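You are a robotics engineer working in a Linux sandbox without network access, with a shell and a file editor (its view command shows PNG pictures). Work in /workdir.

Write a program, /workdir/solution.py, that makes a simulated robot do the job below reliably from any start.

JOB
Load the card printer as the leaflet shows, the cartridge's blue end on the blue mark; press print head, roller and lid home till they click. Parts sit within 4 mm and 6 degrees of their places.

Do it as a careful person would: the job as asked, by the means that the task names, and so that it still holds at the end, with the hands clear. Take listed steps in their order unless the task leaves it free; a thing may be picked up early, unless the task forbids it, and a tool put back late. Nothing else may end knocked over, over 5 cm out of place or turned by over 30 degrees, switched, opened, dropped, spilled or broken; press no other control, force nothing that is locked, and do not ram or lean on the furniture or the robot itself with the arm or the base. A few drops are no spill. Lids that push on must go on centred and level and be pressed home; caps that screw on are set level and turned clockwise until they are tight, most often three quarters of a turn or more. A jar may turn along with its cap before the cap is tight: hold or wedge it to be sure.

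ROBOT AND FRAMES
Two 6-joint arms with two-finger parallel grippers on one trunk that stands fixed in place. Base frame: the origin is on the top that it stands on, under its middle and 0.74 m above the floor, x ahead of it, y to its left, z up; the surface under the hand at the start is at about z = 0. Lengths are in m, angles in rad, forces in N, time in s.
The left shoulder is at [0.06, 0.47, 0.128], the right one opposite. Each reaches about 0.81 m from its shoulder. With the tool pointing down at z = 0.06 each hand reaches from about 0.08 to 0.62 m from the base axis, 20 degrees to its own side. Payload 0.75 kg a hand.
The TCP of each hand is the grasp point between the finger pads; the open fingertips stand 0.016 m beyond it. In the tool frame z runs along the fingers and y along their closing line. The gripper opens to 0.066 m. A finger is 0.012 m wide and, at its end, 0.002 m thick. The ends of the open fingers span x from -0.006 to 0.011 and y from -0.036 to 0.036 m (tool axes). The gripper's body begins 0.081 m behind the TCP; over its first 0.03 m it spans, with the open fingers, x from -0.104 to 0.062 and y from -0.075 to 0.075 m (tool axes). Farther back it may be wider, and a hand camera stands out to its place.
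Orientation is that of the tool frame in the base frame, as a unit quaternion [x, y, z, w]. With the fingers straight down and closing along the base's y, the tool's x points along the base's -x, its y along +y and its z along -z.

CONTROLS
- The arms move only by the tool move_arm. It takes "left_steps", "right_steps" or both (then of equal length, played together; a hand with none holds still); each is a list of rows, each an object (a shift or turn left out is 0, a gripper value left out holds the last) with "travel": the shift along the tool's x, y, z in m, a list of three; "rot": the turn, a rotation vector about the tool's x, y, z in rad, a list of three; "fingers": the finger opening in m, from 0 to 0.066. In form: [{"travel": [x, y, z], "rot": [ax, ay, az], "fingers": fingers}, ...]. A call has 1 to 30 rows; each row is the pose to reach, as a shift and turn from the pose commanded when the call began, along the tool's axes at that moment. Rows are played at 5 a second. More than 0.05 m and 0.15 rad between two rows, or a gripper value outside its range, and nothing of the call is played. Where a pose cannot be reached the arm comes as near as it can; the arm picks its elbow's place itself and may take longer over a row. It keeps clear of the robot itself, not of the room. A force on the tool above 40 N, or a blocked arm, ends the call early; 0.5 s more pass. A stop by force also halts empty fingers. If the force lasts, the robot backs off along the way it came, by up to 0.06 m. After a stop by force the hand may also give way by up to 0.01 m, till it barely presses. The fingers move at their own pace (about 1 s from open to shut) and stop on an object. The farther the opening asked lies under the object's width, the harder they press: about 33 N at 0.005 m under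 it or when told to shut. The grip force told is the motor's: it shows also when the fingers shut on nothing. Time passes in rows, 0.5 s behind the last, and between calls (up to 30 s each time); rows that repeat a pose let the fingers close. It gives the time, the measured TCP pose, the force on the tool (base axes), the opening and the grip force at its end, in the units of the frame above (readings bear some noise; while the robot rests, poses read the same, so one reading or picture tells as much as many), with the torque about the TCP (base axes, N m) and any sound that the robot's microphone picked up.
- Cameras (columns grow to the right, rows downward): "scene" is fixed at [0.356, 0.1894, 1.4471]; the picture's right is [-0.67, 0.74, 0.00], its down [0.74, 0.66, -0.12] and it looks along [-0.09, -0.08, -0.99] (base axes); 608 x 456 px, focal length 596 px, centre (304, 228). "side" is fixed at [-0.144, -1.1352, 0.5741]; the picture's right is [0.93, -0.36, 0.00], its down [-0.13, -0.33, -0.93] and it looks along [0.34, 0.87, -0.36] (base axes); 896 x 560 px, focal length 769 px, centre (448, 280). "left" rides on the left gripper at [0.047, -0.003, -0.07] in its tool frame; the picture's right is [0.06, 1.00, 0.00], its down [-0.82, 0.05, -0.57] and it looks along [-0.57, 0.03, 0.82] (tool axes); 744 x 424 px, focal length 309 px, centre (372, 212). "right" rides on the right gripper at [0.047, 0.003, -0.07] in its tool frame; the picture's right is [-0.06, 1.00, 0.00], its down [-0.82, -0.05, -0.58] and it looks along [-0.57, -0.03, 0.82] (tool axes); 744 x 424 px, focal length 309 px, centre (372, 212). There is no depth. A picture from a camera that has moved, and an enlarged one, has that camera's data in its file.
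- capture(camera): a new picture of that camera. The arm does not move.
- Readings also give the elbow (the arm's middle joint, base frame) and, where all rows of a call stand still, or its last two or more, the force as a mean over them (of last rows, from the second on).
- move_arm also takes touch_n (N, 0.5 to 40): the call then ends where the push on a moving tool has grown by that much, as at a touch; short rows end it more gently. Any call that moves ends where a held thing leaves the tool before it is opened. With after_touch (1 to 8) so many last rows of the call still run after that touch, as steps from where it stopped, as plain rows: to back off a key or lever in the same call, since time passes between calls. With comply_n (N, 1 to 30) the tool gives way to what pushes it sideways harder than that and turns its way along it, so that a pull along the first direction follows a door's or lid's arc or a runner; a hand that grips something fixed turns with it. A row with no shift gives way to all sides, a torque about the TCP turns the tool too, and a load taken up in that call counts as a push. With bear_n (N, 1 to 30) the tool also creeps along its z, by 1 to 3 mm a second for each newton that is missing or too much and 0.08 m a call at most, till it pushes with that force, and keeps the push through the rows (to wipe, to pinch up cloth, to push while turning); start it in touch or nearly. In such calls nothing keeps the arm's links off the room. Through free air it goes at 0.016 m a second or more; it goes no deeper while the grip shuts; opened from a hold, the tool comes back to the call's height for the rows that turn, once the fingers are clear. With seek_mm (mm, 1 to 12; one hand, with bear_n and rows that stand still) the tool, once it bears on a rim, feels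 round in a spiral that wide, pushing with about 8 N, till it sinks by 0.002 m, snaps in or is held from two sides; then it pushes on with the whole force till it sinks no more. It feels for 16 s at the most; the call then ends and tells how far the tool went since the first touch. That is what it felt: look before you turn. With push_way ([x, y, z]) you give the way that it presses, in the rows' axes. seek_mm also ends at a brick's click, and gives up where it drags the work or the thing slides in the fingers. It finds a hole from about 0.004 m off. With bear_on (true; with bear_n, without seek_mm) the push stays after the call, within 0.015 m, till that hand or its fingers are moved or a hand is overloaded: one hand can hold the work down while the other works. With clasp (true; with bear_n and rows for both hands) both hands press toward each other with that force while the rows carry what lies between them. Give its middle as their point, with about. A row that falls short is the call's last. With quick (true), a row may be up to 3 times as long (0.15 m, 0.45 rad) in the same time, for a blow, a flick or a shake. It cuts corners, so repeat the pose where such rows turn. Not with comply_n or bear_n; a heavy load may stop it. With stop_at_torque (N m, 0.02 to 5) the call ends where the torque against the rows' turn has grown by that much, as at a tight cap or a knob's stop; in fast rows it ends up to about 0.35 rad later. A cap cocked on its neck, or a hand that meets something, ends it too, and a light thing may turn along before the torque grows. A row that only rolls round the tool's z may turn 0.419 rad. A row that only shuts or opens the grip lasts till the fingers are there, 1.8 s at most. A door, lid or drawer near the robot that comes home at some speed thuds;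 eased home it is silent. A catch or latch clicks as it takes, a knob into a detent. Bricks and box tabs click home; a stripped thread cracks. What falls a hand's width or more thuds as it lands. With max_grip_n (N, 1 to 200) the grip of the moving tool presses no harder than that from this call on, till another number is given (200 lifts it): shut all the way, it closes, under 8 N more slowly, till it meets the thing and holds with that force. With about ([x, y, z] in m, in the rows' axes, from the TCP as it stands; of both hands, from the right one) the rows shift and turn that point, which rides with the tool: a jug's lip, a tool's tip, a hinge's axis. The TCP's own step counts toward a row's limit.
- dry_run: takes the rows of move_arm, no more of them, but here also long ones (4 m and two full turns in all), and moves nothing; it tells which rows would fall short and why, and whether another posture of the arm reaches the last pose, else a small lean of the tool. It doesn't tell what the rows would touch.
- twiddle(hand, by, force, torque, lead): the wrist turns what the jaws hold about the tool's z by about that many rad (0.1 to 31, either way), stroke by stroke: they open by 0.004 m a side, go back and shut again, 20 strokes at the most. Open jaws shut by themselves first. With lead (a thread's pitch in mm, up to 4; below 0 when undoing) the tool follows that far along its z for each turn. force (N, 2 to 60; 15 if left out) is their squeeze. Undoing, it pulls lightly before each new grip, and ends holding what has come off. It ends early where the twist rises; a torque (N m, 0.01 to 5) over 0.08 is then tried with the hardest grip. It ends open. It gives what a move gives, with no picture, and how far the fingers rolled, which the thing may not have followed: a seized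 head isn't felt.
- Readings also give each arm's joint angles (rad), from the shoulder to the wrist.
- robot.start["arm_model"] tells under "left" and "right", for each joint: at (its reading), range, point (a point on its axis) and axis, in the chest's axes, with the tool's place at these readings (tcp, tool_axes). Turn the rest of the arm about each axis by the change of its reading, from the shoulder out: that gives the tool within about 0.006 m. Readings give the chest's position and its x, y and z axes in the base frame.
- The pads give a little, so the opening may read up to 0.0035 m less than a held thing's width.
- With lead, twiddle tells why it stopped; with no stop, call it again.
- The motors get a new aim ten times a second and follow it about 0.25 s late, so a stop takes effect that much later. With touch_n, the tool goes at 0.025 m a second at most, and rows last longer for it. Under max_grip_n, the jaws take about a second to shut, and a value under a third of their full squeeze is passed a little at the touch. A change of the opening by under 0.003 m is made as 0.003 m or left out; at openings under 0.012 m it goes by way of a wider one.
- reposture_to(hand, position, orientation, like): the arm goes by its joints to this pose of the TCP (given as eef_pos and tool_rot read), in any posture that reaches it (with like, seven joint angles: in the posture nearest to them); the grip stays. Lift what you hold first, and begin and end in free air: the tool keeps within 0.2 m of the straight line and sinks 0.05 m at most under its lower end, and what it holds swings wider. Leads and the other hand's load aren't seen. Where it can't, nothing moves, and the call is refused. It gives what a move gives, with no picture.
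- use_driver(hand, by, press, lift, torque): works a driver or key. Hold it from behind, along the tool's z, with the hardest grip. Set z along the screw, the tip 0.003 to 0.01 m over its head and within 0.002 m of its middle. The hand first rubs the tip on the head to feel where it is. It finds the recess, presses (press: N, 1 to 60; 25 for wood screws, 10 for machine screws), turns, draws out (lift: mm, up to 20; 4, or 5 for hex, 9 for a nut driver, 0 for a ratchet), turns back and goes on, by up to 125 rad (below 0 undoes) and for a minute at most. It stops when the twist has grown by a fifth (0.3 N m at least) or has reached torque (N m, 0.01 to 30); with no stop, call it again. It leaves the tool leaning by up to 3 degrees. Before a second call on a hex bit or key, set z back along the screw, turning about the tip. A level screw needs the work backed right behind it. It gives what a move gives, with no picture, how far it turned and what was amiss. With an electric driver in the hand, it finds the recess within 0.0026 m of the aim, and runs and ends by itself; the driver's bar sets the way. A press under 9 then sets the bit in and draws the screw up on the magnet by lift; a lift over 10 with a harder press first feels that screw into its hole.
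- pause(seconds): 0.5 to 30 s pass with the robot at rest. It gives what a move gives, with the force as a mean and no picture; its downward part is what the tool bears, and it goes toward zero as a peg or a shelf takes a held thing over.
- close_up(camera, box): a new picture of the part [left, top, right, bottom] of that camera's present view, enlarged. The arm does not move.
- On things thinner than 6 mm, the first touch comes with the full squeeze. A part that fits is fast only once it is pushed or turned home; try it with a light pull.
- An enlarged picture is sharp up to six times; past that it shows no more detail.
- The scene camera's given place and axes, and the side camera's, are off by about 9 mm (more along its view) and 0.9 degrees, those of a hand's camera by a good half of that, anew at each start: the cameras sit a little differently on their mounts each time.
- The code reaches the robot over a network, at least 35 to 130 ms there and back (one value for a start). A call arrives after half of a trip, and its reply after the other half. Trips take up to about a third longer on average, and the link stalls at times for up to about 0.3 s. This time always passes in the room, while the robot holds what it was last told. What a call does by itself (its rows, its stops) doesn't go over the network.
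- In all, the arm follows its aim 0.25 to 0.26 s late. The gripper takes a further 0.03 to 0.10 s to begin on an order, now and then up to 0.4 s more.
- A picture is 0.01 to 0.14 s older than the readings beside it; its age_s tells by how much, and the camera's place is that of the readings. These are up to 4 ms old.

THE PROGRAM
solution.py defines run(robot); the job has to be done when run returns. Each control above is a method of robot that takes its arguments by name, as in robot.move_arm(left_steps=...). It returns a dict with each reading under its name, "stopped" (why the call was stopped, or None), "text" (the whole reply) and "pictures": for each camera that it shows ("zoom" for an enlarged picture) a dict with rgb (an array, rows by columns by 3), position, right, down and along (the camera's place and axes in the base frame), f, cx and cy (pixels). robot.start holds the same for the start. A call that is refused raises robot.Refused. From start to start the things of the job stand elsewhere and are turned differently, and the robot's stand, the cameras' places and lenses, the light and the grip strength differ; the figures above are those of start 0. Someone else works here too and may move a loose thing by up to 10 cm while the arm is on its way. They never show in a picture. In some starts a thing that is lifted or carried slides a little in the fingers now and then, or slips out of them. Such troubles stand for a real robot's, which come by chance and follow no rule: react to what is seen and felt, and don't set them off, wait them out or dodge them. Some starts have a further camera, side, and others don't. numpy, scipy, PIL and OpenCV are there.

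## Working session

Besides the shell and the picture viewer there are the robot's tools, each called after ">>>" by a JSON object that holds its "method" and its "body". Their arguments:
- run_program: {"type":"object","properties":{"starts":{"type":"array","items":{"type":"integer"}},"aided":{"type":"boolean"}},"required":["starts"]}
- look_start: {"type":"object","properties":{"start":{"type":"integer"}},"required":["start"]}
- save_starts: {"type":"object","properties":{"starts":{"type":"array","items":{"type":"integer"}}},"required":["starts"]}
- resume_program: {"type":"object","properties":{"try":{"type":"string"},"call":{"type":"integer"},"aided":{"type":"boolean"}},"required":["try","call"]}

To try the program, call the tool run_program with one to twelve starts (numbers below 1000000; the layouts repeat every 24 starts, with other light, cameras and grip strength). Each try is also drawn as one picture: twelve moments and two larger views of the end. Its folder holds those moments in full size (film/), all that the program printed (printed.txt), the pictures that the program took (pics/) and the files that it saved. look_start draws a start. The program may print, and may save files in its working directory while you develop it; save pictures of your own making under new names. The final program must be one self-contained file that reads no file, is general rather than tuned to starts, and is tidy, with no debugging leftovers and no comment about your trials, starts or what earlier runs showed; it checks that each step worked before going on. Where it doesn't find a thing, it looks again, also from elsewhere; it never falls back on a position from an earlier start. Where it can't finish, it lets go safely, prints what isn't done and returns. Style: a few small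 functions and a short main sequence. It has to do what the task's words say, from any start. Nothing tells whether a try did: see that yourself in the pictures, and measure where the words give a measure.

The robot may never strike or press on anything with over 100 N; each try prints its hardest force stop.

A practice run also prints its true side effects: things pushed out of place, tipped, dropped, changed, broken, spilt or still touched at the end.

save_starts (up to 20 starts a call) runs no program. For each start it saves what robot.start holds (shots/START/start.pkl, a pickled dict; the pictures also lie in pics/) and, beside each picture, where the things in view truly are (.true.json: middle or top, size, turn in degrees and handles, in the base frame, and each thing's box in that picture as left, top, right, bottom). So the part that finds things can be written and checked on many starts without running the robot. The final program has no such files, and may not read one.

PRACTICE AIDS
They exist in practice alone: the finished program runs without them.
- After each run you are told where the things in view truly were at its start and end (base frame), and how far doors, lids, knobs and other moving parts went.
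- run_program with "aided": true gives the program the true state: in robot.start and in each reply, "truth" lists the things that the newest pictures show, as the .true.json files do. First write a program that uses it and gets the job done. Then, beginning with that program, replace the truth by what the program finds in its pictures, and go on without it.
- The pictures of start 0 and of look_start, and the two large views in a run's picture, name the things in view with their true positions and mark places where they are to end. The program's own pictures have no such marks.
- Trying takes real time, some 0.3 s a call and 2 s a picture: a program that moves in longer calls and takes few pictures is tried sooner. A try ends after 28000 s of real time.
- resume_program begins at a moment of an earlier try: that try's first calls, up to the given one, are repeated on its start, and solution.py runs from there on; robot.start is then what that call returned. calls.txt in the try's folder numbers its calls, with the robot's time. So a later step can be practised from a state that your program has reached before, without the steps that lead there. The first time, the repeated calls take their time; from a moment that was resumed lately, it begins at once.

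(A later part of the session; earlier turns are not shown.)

```bash
cd /workdir && cat src/g_plan.py
```

```text
# ---------------------------------------------------------------- planning

Grasp = collections.namedtuple('Grasp', 'part hand tool thickness opening cost')
Move = collections.namedtuple('Move', 'grasp pick goal last')
Seat = collections.namedtuple('Seat', 'holder pose depth grip clicks')

# The parts in the leaflet's order: what takes each, where, how deep it goes in, the grip it bears, whether it clicks.
SEATS = {
    'head': Seat('printer', shift(0, HEAD_Y * MM, FLOOR * MM) @ turn(2, 90 * DEG), 7.2 * MM, 200, True),
    'roller': Seat('printer', shift(0, ROLLER_Y * MM, FLOOR * MM) @ turn(2, 90 * DEG), 7.2 * MM, 200, True),
    'cartridge': Seat('printer', shift(0, HEAD_Y * MM, FLOOR * MM), 11.4 * MM, 200, False),
    'lid': Seat('printer', shift(0, BAY * MM, 98.5 * MM), 6.5 * MM, 200, True),
    'hopper': Seat('printer', shift(0, TRAY_Y * MM, 60.3 * MM), 11.7 * MM, 22, False),
    'pack': Seat('hopper', shift(z=3 * MM), 53 * MM, 20, False),
    'weight': Seat('hopper', shift(z=33 * MM), 23 * MM, 200, False),
}

# Where each can be held: the axis that the pads close along, their place and the thickness there (mm), and a cost.
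CLOSING = {'x': turn(2, 90 * DEG) @ DOWN, 'y': DOWN, 'z': turn(0, -90 * DEG) @ DOWN}
HANDLES = {
    'head': [('x', (0, 0, 17), 12, 0), ('x', (0, 0, 22), 12, 0.4), ('x', (0, 20, 4.5), 24, 1),
             ('y', (0, 0, 23.5), 28, 0.2), ('y', (0, 0, 27), 28, 0.7), ('y', (0, 0, 4.5), 60, 1.5),
             ('z', (0, 0, 14.5), 29, 0.2), ('z', (0, 27, 7.1), 14.2, 0.8)],
    'roller': [('x', (0, 0, 30), 12, 0), ('x', (0, 0, 35), 12, 0.3), ('x', (0, 29, 17), 20, 1.2),
               ('x', (0, 31, 8), 20, 1.5), ('y', (0, 0, 31), 28, 0), ('y', (0, 0, 35), 28, 0.15),
               ('y', (0, 0, 39), 28, 0.4), ('z', (0, 29, 10.9), 21.8, 1.2)],
    'cartridge': [('y', (0, 0, 49), 12, 0), ('x', (0, 0, 49), 34, 0), ('y', (0, 0, 54), 12, 0.3),
                  ('x', (0, 0, 54), 34, 0.3), ('x', (36.5, 0, 6), 3, 1.5), ('z', (34, 45, 20.5), 41, 2)],
    'lid': [('x', (0, 0, 40), 12, 0), ('x', (0, 0, 45), 12, 0.3), ('x', (66, 0, 13), 4, 1), ('x', (66, 60, 13), 4, 2),
            ('y', (0, 0, 44), 60, 2), ('y', (0, 102, 13), 4, 1.5), ('y', (45, 102, 13), 4, 2),
            ('z', (60, 0, 16), 32, 2)],
    'hopper': [('y', (0, 45.5, 39), 3, 0), ('y', (10, 45.5, 44), 3, 0.5), ('x', (29.5, 31, 44), 3, 1),
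               ('x', (0, 35, 12), 62, 2.5), ('z', (21, 0, 1.5), 3, 1)],
    'pack': [('x', (0, 0, 17), 54, 0), ('x', (0, 28, 16), 54, 1),
             ('z', (16, 0, 15), 30, 0.7), ('z', (15, 30, 15), 30, 1)],
    'weight': [('x', (0, 0, 19), 12, 0), ('x', (0, 8, 24), 12, 0.4), ('x', (0, 32, 5), 52, 1),
               ('y', (0, 0, 19), 36, 0), ('y', (0, 0, 24), 36, 0.3), ('y', (0, 0, 29), 36, 0.7),
               ('z', (18, 0, 5), 10, 1), ('z', (0, 33, 5), 10, 1.2)],
}
LIFT, BACK = 0.065, shift(z=-0.06)
# In a tight place the hand may come in askew; a narrow part then swings into line with the pads as they close.
SKEWS = [(PAD @ turn(0, roll * DEG) @ turn(2, spin * DEG) @ shift(z=-abs(roll) / 6 * MM) @ inv(PAD),
          2 * (roll / 12) ** 2 + abs(spin / 17) ** 3)
         for roll in range(-24, 25, 12) for spin in (0, -20, 20, -30, 30, -40, 40)]
EASE = np.array([0.2, 0.2, 0.6, 0.3, 0.3, 0.3])
TABLE, WALL = np.array([[(-2, -2, -0.5), (2, 2, 0)]]), np.array([[(0, -2, 0), (2, 2, 2.)]])
BULK = {name: shape.boxes for name, shape in SHAPES.items()}
BULK['leaflet'] = MM * np.array([[(-153, -213, -200), (153, 213, 3)]])


def cloud(piece, pitch):
    """Points all through a piece of eight corners."""
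    points = piece.reshape(2, 2, 2, 3)
    for axis in range(3):
        a, b = np.moveaxis(points, axis, 0)
        points = np.linspace(a, b, 2 + int(norm(b - a, axis=-1).max() / pitch), axis=axis)
    return points.reshape(-1, 3)


@functools.cache
def hand_cloud(mm, load=None, pitch=0.008):
    """Points of the fingers, the hand, the forearm and a load, each group with the clearance that it should have."""
    return [(np.vstack([cloud(piece, pitch) for piece in finger_pieces(mm * MM)]), 0.008),
            (np.vstack([cloud(piece, 0.02) for piece in HAND]), 0.018), (cloud(LIMBS[2][1], 0.035), 0.03),
            (cloud(box_corners(SHAPES[load]), 0.02) if load else np.zeros((0, 3)), 0.012)]


def distances(obstacles, points, far=0.06):
    least = np.full(len(points), far)
    for back, boxes in obstacles:
        p = apply(back, points)
        k = np.flatnonzero(((p > boxes.min((0, 1)) - far) & (p < boxes.max((0, 1)) + far)).all(1))
        least[k] = np.minimum(least[k], np.maximum(boxes[:, :1] - p[k], p[k] - boxes[:, 1:]).max(2).min(0))
    return least


def obstacles_but(cell, *names):
    things = [(inv(cell.belief.pose(name)), BULK[name]) for name in cell.known(*names)]
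    return [(EYE, ROOM.boxes), (shift(-cell.top[1, 0]), WALL)] + things


def clearance(cell, obstacles, hand, q, width, load=None):
    """How much room the arm has at a posture: 1 is enough, 0 is a touch."""
    belief = cell.belief
    frames = [belief.local[hand + ' base'] @ F for F in links(SIDE[hand], q + belief.offsets[hand])]
    places = frames[-1], frames[-1], frames[2], frames[-1] @ belief.local.get(load, EYE)
    own = [(inv(frames[i]), piece[None, [0, -1]]) for i, piece in LIMBS[:2]]
    return min(distances(obstacles + own * (F is not frames[2]), apply(F, points)).min(initial=1) / wanted
               for F, (points, wanted) in zip(places, hand_cloud(round(width / MM), load)))


def straddles(name, tool, width, margin=2.5):
    """Whether the hand, at that pose on a part and so far open, stays a margin away from it (mm)."""
    return all(distances([(tool, BULK[name])], points, 0.003).min() > (margin - 0.6) * MM
               for points, _ in hand_cloud(width, None, 0.004)[:2])


@functools.cache
def grasps_of(name):
    """All ways to take a part by a handle without touching the rest of it. Each part is the same turned half round."""
    grasps = {}
    for axis, (x, y, z), thickness, cost in HANDLES[name]:
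        opening = min(round(OPEN / MM), thickness + 18)
        margin = min(2.5, (opening - thickness) / 2)
        for side, tilt, flip in itertools.product({y, -y} if x else {y}, range(0, 360, 10), (0, np.pi)):
            tool = shift(x * MM, side * MM, z * MM) @ CLOSING[axis] @ turn(1, tilt * DEG) @ turn(2, flip) @ inv(PAD)
            if all(straddles(name, tool, width, margin) for width in np.linspace(opening, thickness + 2 * margin, 3)):
                for T, hand in itertools.product((tool, turn(2, np.pi) @ tool), SIDE):
                    grasps[(hand, *T.round(5).flat)] = Grasp(name, hand, T, thickness * MM, opening * MM, cost)
    return list(grasps.values())


def stops(T):
    """The tool's poses at a grasp, lifted from it, and drawn back from it."""
    return T, shift(z=LIFT) @ T, T @ BACK


def room_to_work(cell, obstacles, grasp, T):
    """The least clearance while a hand comes to tool pose T, grips and lifts."""
    return min(clearance(cell, obstacles, grasp.hand, cell.belief.posture(grasp.hand, V), width)
               for V, width in zip((T, *stops(T)), (grasp.thickness, grasp.opening, grasp.thickness, grasp.opening)))


def lean(T):
    return np.arccos(-T[..., 2, 2].clip(-1, 1))


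def strain(cell, hand, T, opening, leeway=0.):
    """The cost of working at each tool pose in T, for being near the joints' limits or the table, or leaning."""
    cost, k = np.full(len(T), np.inf), np.flatnonzero(lean(T) < (75 + 100 * leeway) * DEG)
    body, tips = ((T[k, 2, :3] @ np.vstack(pieces).T).min(1) + T[k, 2, 3] + 0.1 * leeway
                  for pieces in (HAND, finger_pieces(opening)))
    k, body = k[(body > 0.008) & (tips > 0.001)], body[(body > 0.008) & (tips > 0.001)]
    q = cell.belief.posture(hand, np.array(stops(T[k])))
    margin = np.minimum(q - LOWEST, HIGHEST - q) / EASE
    cramp = ((1 - margin).clip(0) ** 2).sum(2).T @ [1.5, 0.5, 0.5]
    cost[k] = cramp + lean(T[k]) ** 2 + 3 * (1 - body / 0.02).clip(0) ** 2
    cost[k[margin.min((0, 2)) < -2 * leeway]] = np.inf
    return cost


def free_spots(cell, name, rests):
    """Poses on the table at which a part can be put down, and a cost for how cramped, far off or unsteady each is."""
    pitch, low = 0.005, np.array([-0.2, -0.7, 0.01])
    ground = low + pitch * np.moveaxis(np.mgrid[:200, :280, :1], 0, -1)[:, :, 0]
    free = distances(obstacles_but(cell, name), ground.reshape(-1, 3), 0.15).reshape(ground.shape[:2])
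    free = np.minimum(free, np.minimum(ground[..., :2] - cell.top[0], cell.top[1] - ground[..., :2]).min(2))
    grid, spots = level_grid(np.arange(0.07, 0.54, 0.02), np.arange(-0.48, 0.49, 0.02)).reshape(-1, 3), []
    way = norm(grid - cell.belief.pose(name)[:3, 3], axis=1)
    for (rest, rarity), a in itertools.product(rests, range(0, 360 // len(twins(name, EYE)), 30)):
        T = turn(2, a * DEG) @ rest
        under = np.round((grid[:, None] + apply(T, cloud(box_corners(SHAPES[name]), 0.04)) - low) / pitch).astype(int)
        room = free[under[..., 0], under[..., 1]].min(1)
        while room[k := room.argmax()] > 0.02:
            spots.append((shift(*grid[k]) @ T, 0.012 / min(room[k], 0.12) + 0.4 * way[k] + 30 * rarity))
            room[norm(grid - grid[k], axis=1) < 0.05] = 0
    return [pose for pose, _ in spots], np.array([cost for _, cost in spots])


def resting_place(cell, hand, name, opening):
    """Where the part in this hand is best put down; at worst it goes down as it hangs."""
    local, obstacles = cell.belief.local[name], obstacles_but(cell, name)
    spots, cost = free_spots(cell, name, RESTS[name] + [(lying(name, DOWN @ local), 0.2)])
    tools = spots @ inv(local)
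    cost += strain(cell, hand, tools, opening) + 1.5 * norm(tools[:, :3, 3] - cell.belief.pose(hand)[:3, 3], axis=1)
    for k in np.argsort(cost)[:np.isfinite(cost).sum()]:
        if all(clearance(cell, obstacles, hand, cell.belief.posture(hand, T), opening) > 0.6 for T in stops(tools[k])):
            return spots[k]
    raise Hopeless(f'there is no room for the {name}')


def teetering(name):
    """Poses on an edge from which a part drops upright when it is let go."""
    size = SHAPES[name].bounds()[1]
    return [(lying(name, turn(axis, share * np.arctan2(size[1 - axis], 0.4 * size[2]))), share / 10)
            for axis in (0, 1) for share in (0.35, 0.65)]


def cheapest_moves(cost, final):
    """The cheapest chain of (pose, grasp) for picks and placings, from a first pose to one with a final cost.

    Also gives for each first pose and grasp the cost of the best chain that begins so.
    """
    n, to_go, before = len(SKEWS), final, None
    while not np.array_equal(to_go, before):
        placed = (cost[n:] + to_go[n:, None]).min(0) + 1.5
        before, to_go = to_go, np.minimum(final, (cost + placed).min(1))
    chain, pose = [], to_go[:n].argmin()
    while to_go[pose] < final[pose]:
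        grasp = (cost[pose] + placed).argmin()
        chain += [(pose, grasp), (pose := n + (cost[n:, grasp] + to_go[n:]).argmin(), grasp)]
    return chain, cost[:n] + placed


def plan(cell, name, failures):
    """How to take a part, and where to put it next: its seat, or a spot from which that can be reached."""
    here, grasps, obstacles, n = cell.belief.pose(name), grasps_of(name), obstacles_but(cell, name), len(SKEWS)
    seats = twins(name, cell.belief.pose(SEATS[name].holder) @ SEATS[name].pose)
    spots, spot_costs = free_spots(cell, name, [rest for rest in RESTS[name] if rest[1] <= STEADY * (here[2, 2] < 0.9)])
    edges, edge_costs = free_spots(cell, name, teetering(name) if here[2, 2] < 0.9 else [])
    poses, ends = np.array([here] * n + seats + spots + edges), n + np.arange(len(seats))
    final = np.float32([np.inf] * n + [0] * len(seats) + [np.inf] * len(spots) + [11] * len(edges))

    def tools(grasp):
        T = poses @ grasp.tool
        T[:n] @= np.array([skew for skew, _ in SKEWS])
        return T

    def costs(grasp):
        T = tools(grasp)
        blame = sum(blame for failed, blame in failures
                    if failed.hand == grasp.hand and near(failed.tool, grasp.tool, 3, 15))
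        cost = strain(cell, grasp.hand, T, grasp.opening) + grasp.cost / 2 + blame
        cost[ends] = 2 * cost[ends] + (lean(T[ends]) / (32 * DEG)) ** 4
        return np.float32(cost + np.r_[[extra for _, extra in SKEWS], [0] * len(seats), spot_costs, edge_costs])

    def cramp(pose, grasp):
        if pose < n and SKEWS[pose][1] and not straddles(name, grasp.tool @ SKEWS[pose][0], round(grasp.opening / MM)):
            return np.inf
        room = room_to_work(cell, obstacles, grasp, tools(grasp)[pose])
        return 3 * max(0, 1 - room) ** 2 if room > 0.25 else np.inf

    cost, checked = np.array([costs(grasp) for grasp in grasps]).T, set()
    while True:
        chain, totals = cheapest_moves(cost, final)
        if checked.issuperset(chain):
            break
        best = np.argsort(totals, axis=None)[:12 + len(checked)]
        firsts = [divmod(k, len(grasps)) for k in best if totals.flat[k] < np.inf]
        for pose, k in set(chain + firsts) - checked:
            cost[pose, k] += cramp(pose, grasps[k])
            checked.add((pose, k))
    if not chain:
        return None
    (start, k), (goal, _) = chain[:2]
    return Move(grasps[k], grasps[k].tool @ SKEWS[start][0], poses[goal], goal in ends)


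def travel(cell, arm, T):
    """Take the tool to T, over and round all that is in the way; a load is carried no higher than it has to be."""
    belief, hand, load = cell.belief, arm.hand, cell.load_of(arm.hand)
    obstacles, shoulder = obstacles_but(cell, load) + [(EYE, TABLE)], np.array([0.06, 0.47 * arm.side])
    a, b = arm.goal, belief.posture(hand, T).clip(LOWEST, HIGHEST)

    def via(share, height, reach, floor=True):
        V = belief.tool(hand, a + share * (b - a))
        out = V[:2, 3] - shoulder
        V[:3, 3] = *(shoulder + unit(out) * np.clip(norm(out), 0.2, reach)), max(V[2, 3] * floor, height)
        return belief.posture(hand, V).clip(LOWEST, HIGHEST)

    def risk(path):
        postures = [q for a, b in itertools.pairwise(path) for q in strides(arm.side, a, b, 0.03)]
        return sum(0.02 + 0.25 * bool(load) * tool_pose(arm.side, q)[2, 3]
                   + max(0, 1.8 - clearance(cell, obstacles, hand, q, arm.width, load)) ** 3 for q in postures)

    levels = ((0.13, 0.6), (0.16, 0.58), (0.19, 0.56), (0.22, 0.53), (0.25, 0.5), (0.3, 0.42), (0.3, 0.3))
    paths = [[a, b]] + [[a, via(0, *level), via(1, *level), b] for level in levels]
    if load:
        low = belief.tool(hand, a)[2, 3], 0.6, False
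        paths += [[a, via(share / 2, *low), via(share, *low), via(share + 0.15, *level), via(1, *level), b]
                  for share in (0.35, 0.6, 0.8) for level in levels[:5]]
    arm.follow([q for q in min(paths, key=risk)[1:] for _ in range(2)])


def park(cell, *arms):
    for arm in arms:
        T = shift(0.22, 0.5 * arm.side, 0.28) @ DOWN
        if norm(gap(cell.belief.tool(arm.hand, arm.goal), T)[:3]) > 0.03:
            travel(cell, arm, T)
```

```bash
cd /workdir && cat src/h_task.py
```

```text
# ---------------------------------------------------------------- the job

# Where the left hand looks around from (the right one mirrors it): x, y, heading and lean.
LOOKOUTS = [(0.2, 0.25, -30, 10), (0.25, 0.12, -70, 5), (0.3, 0.42, 0, 0), (0.2, 0.5, -90, 0), (0.42, 0.33, -90, 5),
            (0.36, 0.25, -170, 0), (0.3, 0.25, 80, 0)]


def use(cell, hand):
    """The arm of that hand, with the other one out of its way."""
    park(cell, cell.arms['left' if hand == 'right' else 'right'])
    return cell.arms[hand]


def look_around(cell, lookouts, *wanted):
    for hand, side in SIDE.items():
        for x, y, heading, tilt in lookouts:
            T = shift(x, y * side, 0.27) @ turn(2, heading * side * DEG) @ turn(1, -tilt * DEG) @ DOWN
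            travel(cell, use(cell, hand), T)
            cell.look(hand, *wanted)


def find(cell, *wanted):
    """Search from one place after another till none of these things is lost; for others, look once from above."""
    for k, lookout in enumerate(LOOKOUTS):
        if cell.lost.intersection(wanted if k else SHAPES):
            park(cell, *cell.arms.values())
            cell.look('scene', *SHAPES)
        if cell.lost.intersection(wanted):
            look_around(cell, [lookout], *wanted)
        for name in cell.lost.intersection(wanted, SEATS):
            if name in cell.known() or k > 3:
                cell.dropped.setdefault(name, [])
    return cell.lost.isdisjoint(wanted)


def look_at(cell, arm, name):
    """Whether the hand's camera sees the part; for a dropped one, all ways that it may lie are weighed anew."""
    cell.lost |= cell.dropped.keys() & {name}
    return name in cell.look(arm.hand, name)


def draw_near(cell, name, witnesses):
    """Bring a hand's camera close to a part, on another side than these views. Gives its arm, if one gets there."""
    shape, obstacles = SHAPES[name], obstacles_but(cell, name)
    middle = apply(cell.belief.pose(name), shape.bounds().mean(0))
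    sides = [unit(witness.pose[:3, 3] - middle) for witness in witnesses]

    def cost(hand, T):
        eye, room = (T @ cell.mounts[hand])[:3, 3], clearance(cell, obstacles, hand, cell.belief.posture(hand, T), OPEN)
        hidden = distances(obstacles, np.linspace(eye, middle, 40)).min() < 0
        alike = max((side @ unit(eye - middle) for side in sides), default=0)
        return 0.5 * strain(cell, hand, T[None], OPEN)[0] + 10 * max(0, 1.5 - room) + 3 * hidden + 4 * alike

    ahead = inv(shift(*[0.047, 0, -0.07] + (0.11 + 1.5 * shape.bounds().max()) * np.array([-0.42, 0, 0.91])))
    poses = [shift(*middle) @ turn(2, heading * DEG) @ turn(1, tilt * DEG) @ DOWN @ ahead
             for heading in range(0, 360, 20) for tilt in (-25, 0, 25)]
    price, hand, T = min(((cost(hand, T), hand, T) for hand in SIDE for T in poses), key=lambda item: item[0])
    if price < 12:
        arm = use(cell, hand)
        arm.grip(OPEN)
        travel(cell, arm, T)
        return arm


def confirm(cell, arm, name):
    """Look from two sides at a part that was let go in its place, and see whether another pose there fits it better."""
    witnesses = [cell.witness(arm.hand, name)]
    if arm := draw_near(cell, name, witnesses):
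        witnesses.append(cell.witness(arm.hand, name))
    seat = cell.belief.pose(name)
    rests = RESTS[name] if name == 'pack' else RESTS[name][:1]  # The pack also fits into the hopper on its side.
    starts = [(seat, spreads(1.5, 1.5))] + [(seat @ centred(name, rest), 1.5 * FALLEN) for rest, _ in rests]
    fits = [testimony(witnesses[::order], T, covariance(T, sigma)) for T, sigma in starts for order in (1, -1)]
    score, T = max(fits, key=lambda fit: fit[0] + 0.03 * near(fit[1], seat, 4, 4.5))
    if not (in_place := near(T, seat, 4, 4.5)):
        cell.belief.put(name, None, T, FALLEN / 2)
    cell.sight(name, witnesses[-1].view)
    if score < (GOOD if in_place else 0.58) or not near(T, seat, 25, 20):
        cell.lose(name)


def seat_near(cell, name, T):
    """The part's pose in its holder when it is seated, whichever way round is nearer to pose T."""
    return min(twins(name, SEATS[name].pose), key=lambda S: norm(gap(cell.belief.pose(SEATS[name].holder) @ S, T)))


def seated(cell, name):
    """Whether the part is known to sit in its place; if so, it is from then on kept as a part of its holder."""
    belief, seat = cell.belief, SEATS[name]
    if name in cell.lost or seat.clicks and name not in cell.clicked:
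        return False
    M, doubt = belief.expect(name, seat.holder)
    off = abs(gap(seat_near(cell, name, belief.pose(name)), M)) + np.sqrt(np.diag(doubt))
    if (off > spreads((4, 4, 3.5), 4.5)).any():
        return False
    belief.put(name, seat.holder, M, spreads(0.8, 0.8))
    return True


def fallen(cell, name):
    """Note that a part is somewhere under where it was last thought to be."""
    T, obstacles = cell.belief.pose(name), obstacles_but(cell, name) + [(EYE, TABLE)]
    points = apply(T, cloud(box_corners(SHAPES[name]) * [0.85, 0.85, 1], 0.005))
    T = shift(z=-next(h for h in itertools.count(0, 0.002) if distances(obstacles, points - [0, 0, h]).min() < 0)) @ T
    cell.belief.put(name, None, *((rested(name, T), RESTING) if on_table(T) else (T, FALLEN)))
    cell.lose(name)


def next_move(cell, name, failures):
    """Find a part and plan for it; a dropped one needs two witnesses, and more if there seems no way to move it."""
    for looks in range(7):
        if not find(cell, 'printer', name):
            raise Hopeless('nowhere to be seen: ' + ', '.join(cell.lost.intersection(['printer', name])))
        if name not in cell.dropped or len(cell.dropped[name]) > 1 or looks > 1:
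            move = plan(cell, name, failures)
            if move:
                return move
            cell.dropped.setdefault(name, [])
        if arm := draw_near(cell, name, cell.dropped[name]):
            look_at(cell, arm, name)
        elif looks > 1:
            cell.lose(name)
            look_around(cell, [LOOKOUTS[looks - 2]], name)
    raise Hopeless(f'no hand can move the {name}')


def reach_for(cell, name, failures):
    """Bring a hand over a part, till it is seen where the plan has it and nothing else has been moved."""
    for attempt in range(5):
        move = next_move(cell, name, failures)
        arm, planned, lost = use(cell, move.grasp.hand), cell.belief.pose(name), set(cell.lost)
        arm.grip(OPEN)
        try:
            if move.last:
                travel(cell, arm, shift(z=LIFT) @ move.goal @ move.grasp.tool)
                cell.look(arm.hand)
            travel(cell, arm, planned @ move.pick @ BACK)
        except Trouble:
            failures.append((move.grasp, 4))
            continue
        cell.belief.loosen(name, spreads((3, 3, 0.7), (0.3, 0.3, 2)), inv(planned) @ shift(*planned[:3, 3]))
        if not look_at(cell, arm, name):
            cell.lost.add(name)
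            failures.append((move.grasp, 0.3))
        elif near(planned, cell.belief.pose(name), 12, 8) and (cell.lost <= lost or attempt > 1):
            return arm, move
    raise Trouble(f'the {name} is not where it was seen')


def pull_clear(cell, arm, name, T):
    """Slide a part that is pinched askew, with the tool at T, over the table to where the arm has more room."""
    local, obstacles = inv(T) @ cell.belief.pose(name), obstacles_but(cell, name)
    points = apply(local, cloud(box_corners(SHAPES[name]), 0.01))

    def cost(V):
        room = min(distances(obstacles, apply(V, points)).min() / 0.008, room_to_work(cell, obstacles, arm.grasp, V))
        return strain(cell, arm.hand, V[None], arm.width, 0.1)[0] + 4 * max(0, 2 - room) ** 2

    for _ in range(3):
        T = min([T] + [step @ T for step in circle(0.025)], key=cost)
        arm.line(T, 5 * MM, free=False)
        cell.belief.put(name, None, T @ local, RESTING)


def pick_up(cell, arm, name, move):
    belief, grasp, arm.grasp = cell.belief, move.grasp, move.grasp
    arm.grip(grasp.opening)
    arm.line(belief.pose(name) @ move.pick @ shift(z=-0.025))
    if name not in cell.look(arm.hand):
        raise Trouble(f'the {name} has gone', 0.3)
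    T = belief.pose(name) @ move.pick
    arm.settle(T, 1.5 * MM, T @ shift(z=-0.028))
    miss = untwist(inv(belief.pose(arm.hand) @ PAD) @ T @ PAD)
    if norm(miss[:3]) > 5 * MM:
        raise Trouble(f'the fingers do not get round the {name}')
    arm.grip(0., max_grip_n=SEATS[name].grip)
    if not arm.holds(grasp.thickness):
        if arm.width > 2 * MM and not near(move.pick, grasp.tool, 1, 1) and on_table(belief.pose(name)):
            pull_clear(cell, arm, name, T)
        raise Trouble(f'the fingers do not close squarely on the {name}')
    cell.hold(name, arm, PAD @ twist(miss * [1, 0, 1, 0, 1, 0]) @ inv(PAD) @ inv(grasp.tool))
    cell.clicked.discard(name)
    cell.dropped.pop(name, None)
    cell.lost_at.pop(name, None)
    arm.line(shift(z=LIFT) @ T)


class Carry:
    """A part in a hand, on its way to a pose in its holder (None: on the table)."""

    def __init__(self, cell, arm, holder, goal):
        self.cell, self.arm, self.holder, self.goal = cell, arm, holder, goal
        self.belief, self.grasp, self.name, self.aside = cell.belief, arm.grasp, arm.grasp.part, EYE

    def target(self):
        return self.aside @ self.belief.pose(self.holder) @ self.goal

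    def tool(self, height):
        """The tool's pose at which the part is so high above its target."""
        return shift(z=height) @ self.target() @ inv(self.belief.local[self.name])

    def off(self):
        return gap(self.target(), self.belief.pose(self.name))

    def check(self):
        """See that the part is still held, how it sits, and that the hand can put it down like that."""
        cell, arm = self.cell, self.arm
        if not arm.holds(self.grasp.thickness):
            raise Trouble(f'the {self.name} has slipped out', SLIP)
        cell.look(arm.hand)
        if norm(untwist(self.belief.local[self.name] @ self.grasp.tool)[3:]) > 5 * DEG:
            T, obstacles = self.tool(0), obstacles_but(cell, self.name)
            room = clearance(cell, obstacles, arm.hand, self.belief.posture(arm.hand, T), arm.width)
            if room < 0 or np.isinf(strain(cell, arm.hand, T[None], arm.width, 0.1)[0]):
                raise Trouble(f'the {self.name} has turned in the fingers', 0.5)

    def arrive(self, height):
        self.check()
        travel(self.cell, self.arm, self.tool(max(LIFT, height + 0.01)))
        self.check()
        self.arm.line(self.tool(height))
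        self.check()

    def let_go(self, pose, sigma):
        self.arm.follow([self.arm.q] * 2, free=False)
        self.arm.release()
        self.belief.put(self.name, self.holder, pose, sigma)
        self.arm.line(self.belief.pose(self.arm.hand) @ BACK)
        self.arm.grasp = None

    def set_down(self):
        """Lower the part till the table holds the hand back, let go, and see how it has come to rest."""
        self.arrive(16 * MM)
        for height in np.arange(6, -15, -4) * MM:
            self.arm.line(self.tool(height), 3 * MM, free=False)
            if self.off()[2] > height + (3.5 if height > 0 else 2) * MM:
                break
        self.let_go(rested(self.name, self.belief.pose(self.name)), spreads((2, 2, 0.2), (0.1, 0.1, 3)))
        self.cell.lost |= {self.name}.intersection(SMALL)
        if rarity_of(self.name, self.goal) > USUAL:
            self.cell.lose(self.name)
        self.cell.look(self.arm.hand, self.name)

    def line_up(self, height):
        for _ in range(3):
            self.arm.settle(self.tool(height), 0.8 * MM, self.tool(height + 8 * MM))
            self.check()
            off = self.off()
            if abs(off[2] - height) < 2 * MM and norm(off[:2]) < 1.2 * MM and norm(off[3:]) < 1.5 * DEG:
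                break

    def askew(self):
        """Whether the part has tipped. All the way down, its holder hides much of it and the tilt is less sure."""
        return norm(self.off()[3:5]) > (3.5 if self.off()[2] > 2 * MM else 6) * DEG

    def sinks_to(self, height):
        """Lower the part, feeling round where it catches. If it tips, the next try aims away from its high side."""
        for radius in (0, 2 * MM, 3.5 * MM):
            T = self.tool(height - MM)
            if radius:
                self.arm.follow([self.belief.posture(self.arm.hand, S @ T) for S in circle(radius) + [EYE]], free=False)
            else:
                self.arm.line(T, 3 * MM, free=False)
            if self.arm.clicked:
                return True
            self.check()
            if self.askew():
                self.aside = shift(*1.5 * MM * unit(np.cross(self.off()[3:], [0, 0, 1]))) @ self.aside
                return False
            if self.off()[2] < height + 3 * MM:
                return True
        return False

    def press(self):
        """Push down harder and harder till it clicks, or the robot stops the push."""
        with contextlib.suppress(Trouble):
            for force in (8, 14, 20, 25, 30, 35, 40):
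                if not self.arm.clicked:
                    T = self.tool(self.off()[2] - MM)
                    self.arm.follow([self.belief.posture(self.arm.hand, T)] * 3, force, free=False)
        if self.name in SMALL and not self.arm.clicked:
            raise Trouble(f'the {self.name} does not click, and may have swung in the fingers')
        return self.arm.clicked

    def goes_in(self, seat, last_try):
        self.line_up(seat.depth + 4 * MM)
        if seat.clicks:
            self.sinks_to(0)
            past_rim = last_try or self.off()[2] < seat.depth - 1.5 * MM and norm(self.off()[:2]) < 3 * MM
            return self.arm.clicked or past_rim and not self.askew() and self.press()
        return self.sinks_to(max(0, seat.depth - 12 * MM)) and (seat.depth < 12 * MM or self.sinks_to(0))

    def insert(self):
        seat, self.arm.clicked = SEATS[self.name], False
        self.arrive(seat.depth + 0.012)
        for last_try in (False, False, True):
            if self.goes_in(seat, last_try):
                break
            self.arm.line(self.tool(seat.depth + 0.012))
            self.check()
        else:
            raise Trouble(f'the {self.name} does not go in')
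        if seat.clicks:
            self.cell.clicked.add(self.name)
            self.let_go(self.goal, spreads(0.6, 0.6))
            if self.name not in self.cell.look(self.arm.hand):
                self.cell.lose(self.name)
        else:
            self.let_go(self.goal, spreads(1.5, 2))
            confirm(self.cell, self.arm, self.name)


def recover(cell, arm):
    """Get the hand empty and clear, and its part back on the table if it is still held."""
    grasp, name = arm.grasp, arm.grasp.part
    arm.follow([arm.q] * 8, free=False)
    if cell.load_of(arm.hand) and arm.width > grasp.thickness / 2:
        arm.grasp = grasp._replace(thickness=arm.width + GIVE)
        arm.line(shift(z=LIFT) @ cell.belief.pose(arm.hand))
        return Carry(cell, arm, None, resting_place(cell, arm.hand, name, grasp.opening)).set_down()
    if cell.load_of(arm.hand):
        fallen(cell, name)
    cell.lose(name)
    arm.grip(max(grasp.opening, arm.width))
    if cell.belief.pose(arm.hand)[2, 3] < 0.2:
        arm.line(cell.belief.pose(arm.hand) @ BACK)
    arm.grasp = None


def load(cell, name):
    """Move a part, and move it again, till it is seen in its place."""
    failures = []
    for _ in range(25):
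        try:
            for arm in cell.busy():
                recover(cell, arm)
            if seated(cell, name):
                return
            arm, move = reach_for(cell, name, failures)
            if seated(cell, name):
                return
            pick_up(cell, arm, name, move)
            if move.last:
                Carry(cell, arm, SEATS[name].holder, seat_near(cell, name, move.goal)).insert()
            else:
                Carry(cell, arm, None, move.goal).set_down()
                failures.append((move.grasp, SLIP))
        except Trouble as trouble:
            failures += [(arm.grasp, trouble.blame) for arm in cell.busy()]
    raise Hopeless(f'the {name} does not go into its place')


def survey(cell):
    for hand in SIDE:
        cell.picture(hand)
    park(cell, *cell.arms.values())
    cell.look('scene', *SHAPES)
    look_around(cell, LOOKOUTS[:2], *SHAPES)
    find(cell, *SHAPES)
    park(cell, *cell.arms.values())
    cell.look('scene', *SHAPES)
    if not cell.lost and not cell.dropped:
        cell.note_clutter()


def withdraw(cell):
    """Put down what is still held, and take both hands away."""
    for _ in range(3):
        with contextlib.suppress(Trouble, Hopeless, cell.robot.Refused):
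            for arm in cell.busy():
                recover(cell, arm)
            return park(cell, *cell.arms.values())


def run(robot):
    cell, to_load = Cell(robot), list(SEATS)
    try:
        survey(cell)
        while to_load:
            load(cell, to_load[0])
            to_load.pop(0)
    except (Trouble, Hopeless, robot.Refused) as reason:
        print(f'Not loaded: {", ".join(to_load)} ({reason}).')
    withdraw(cell)
```

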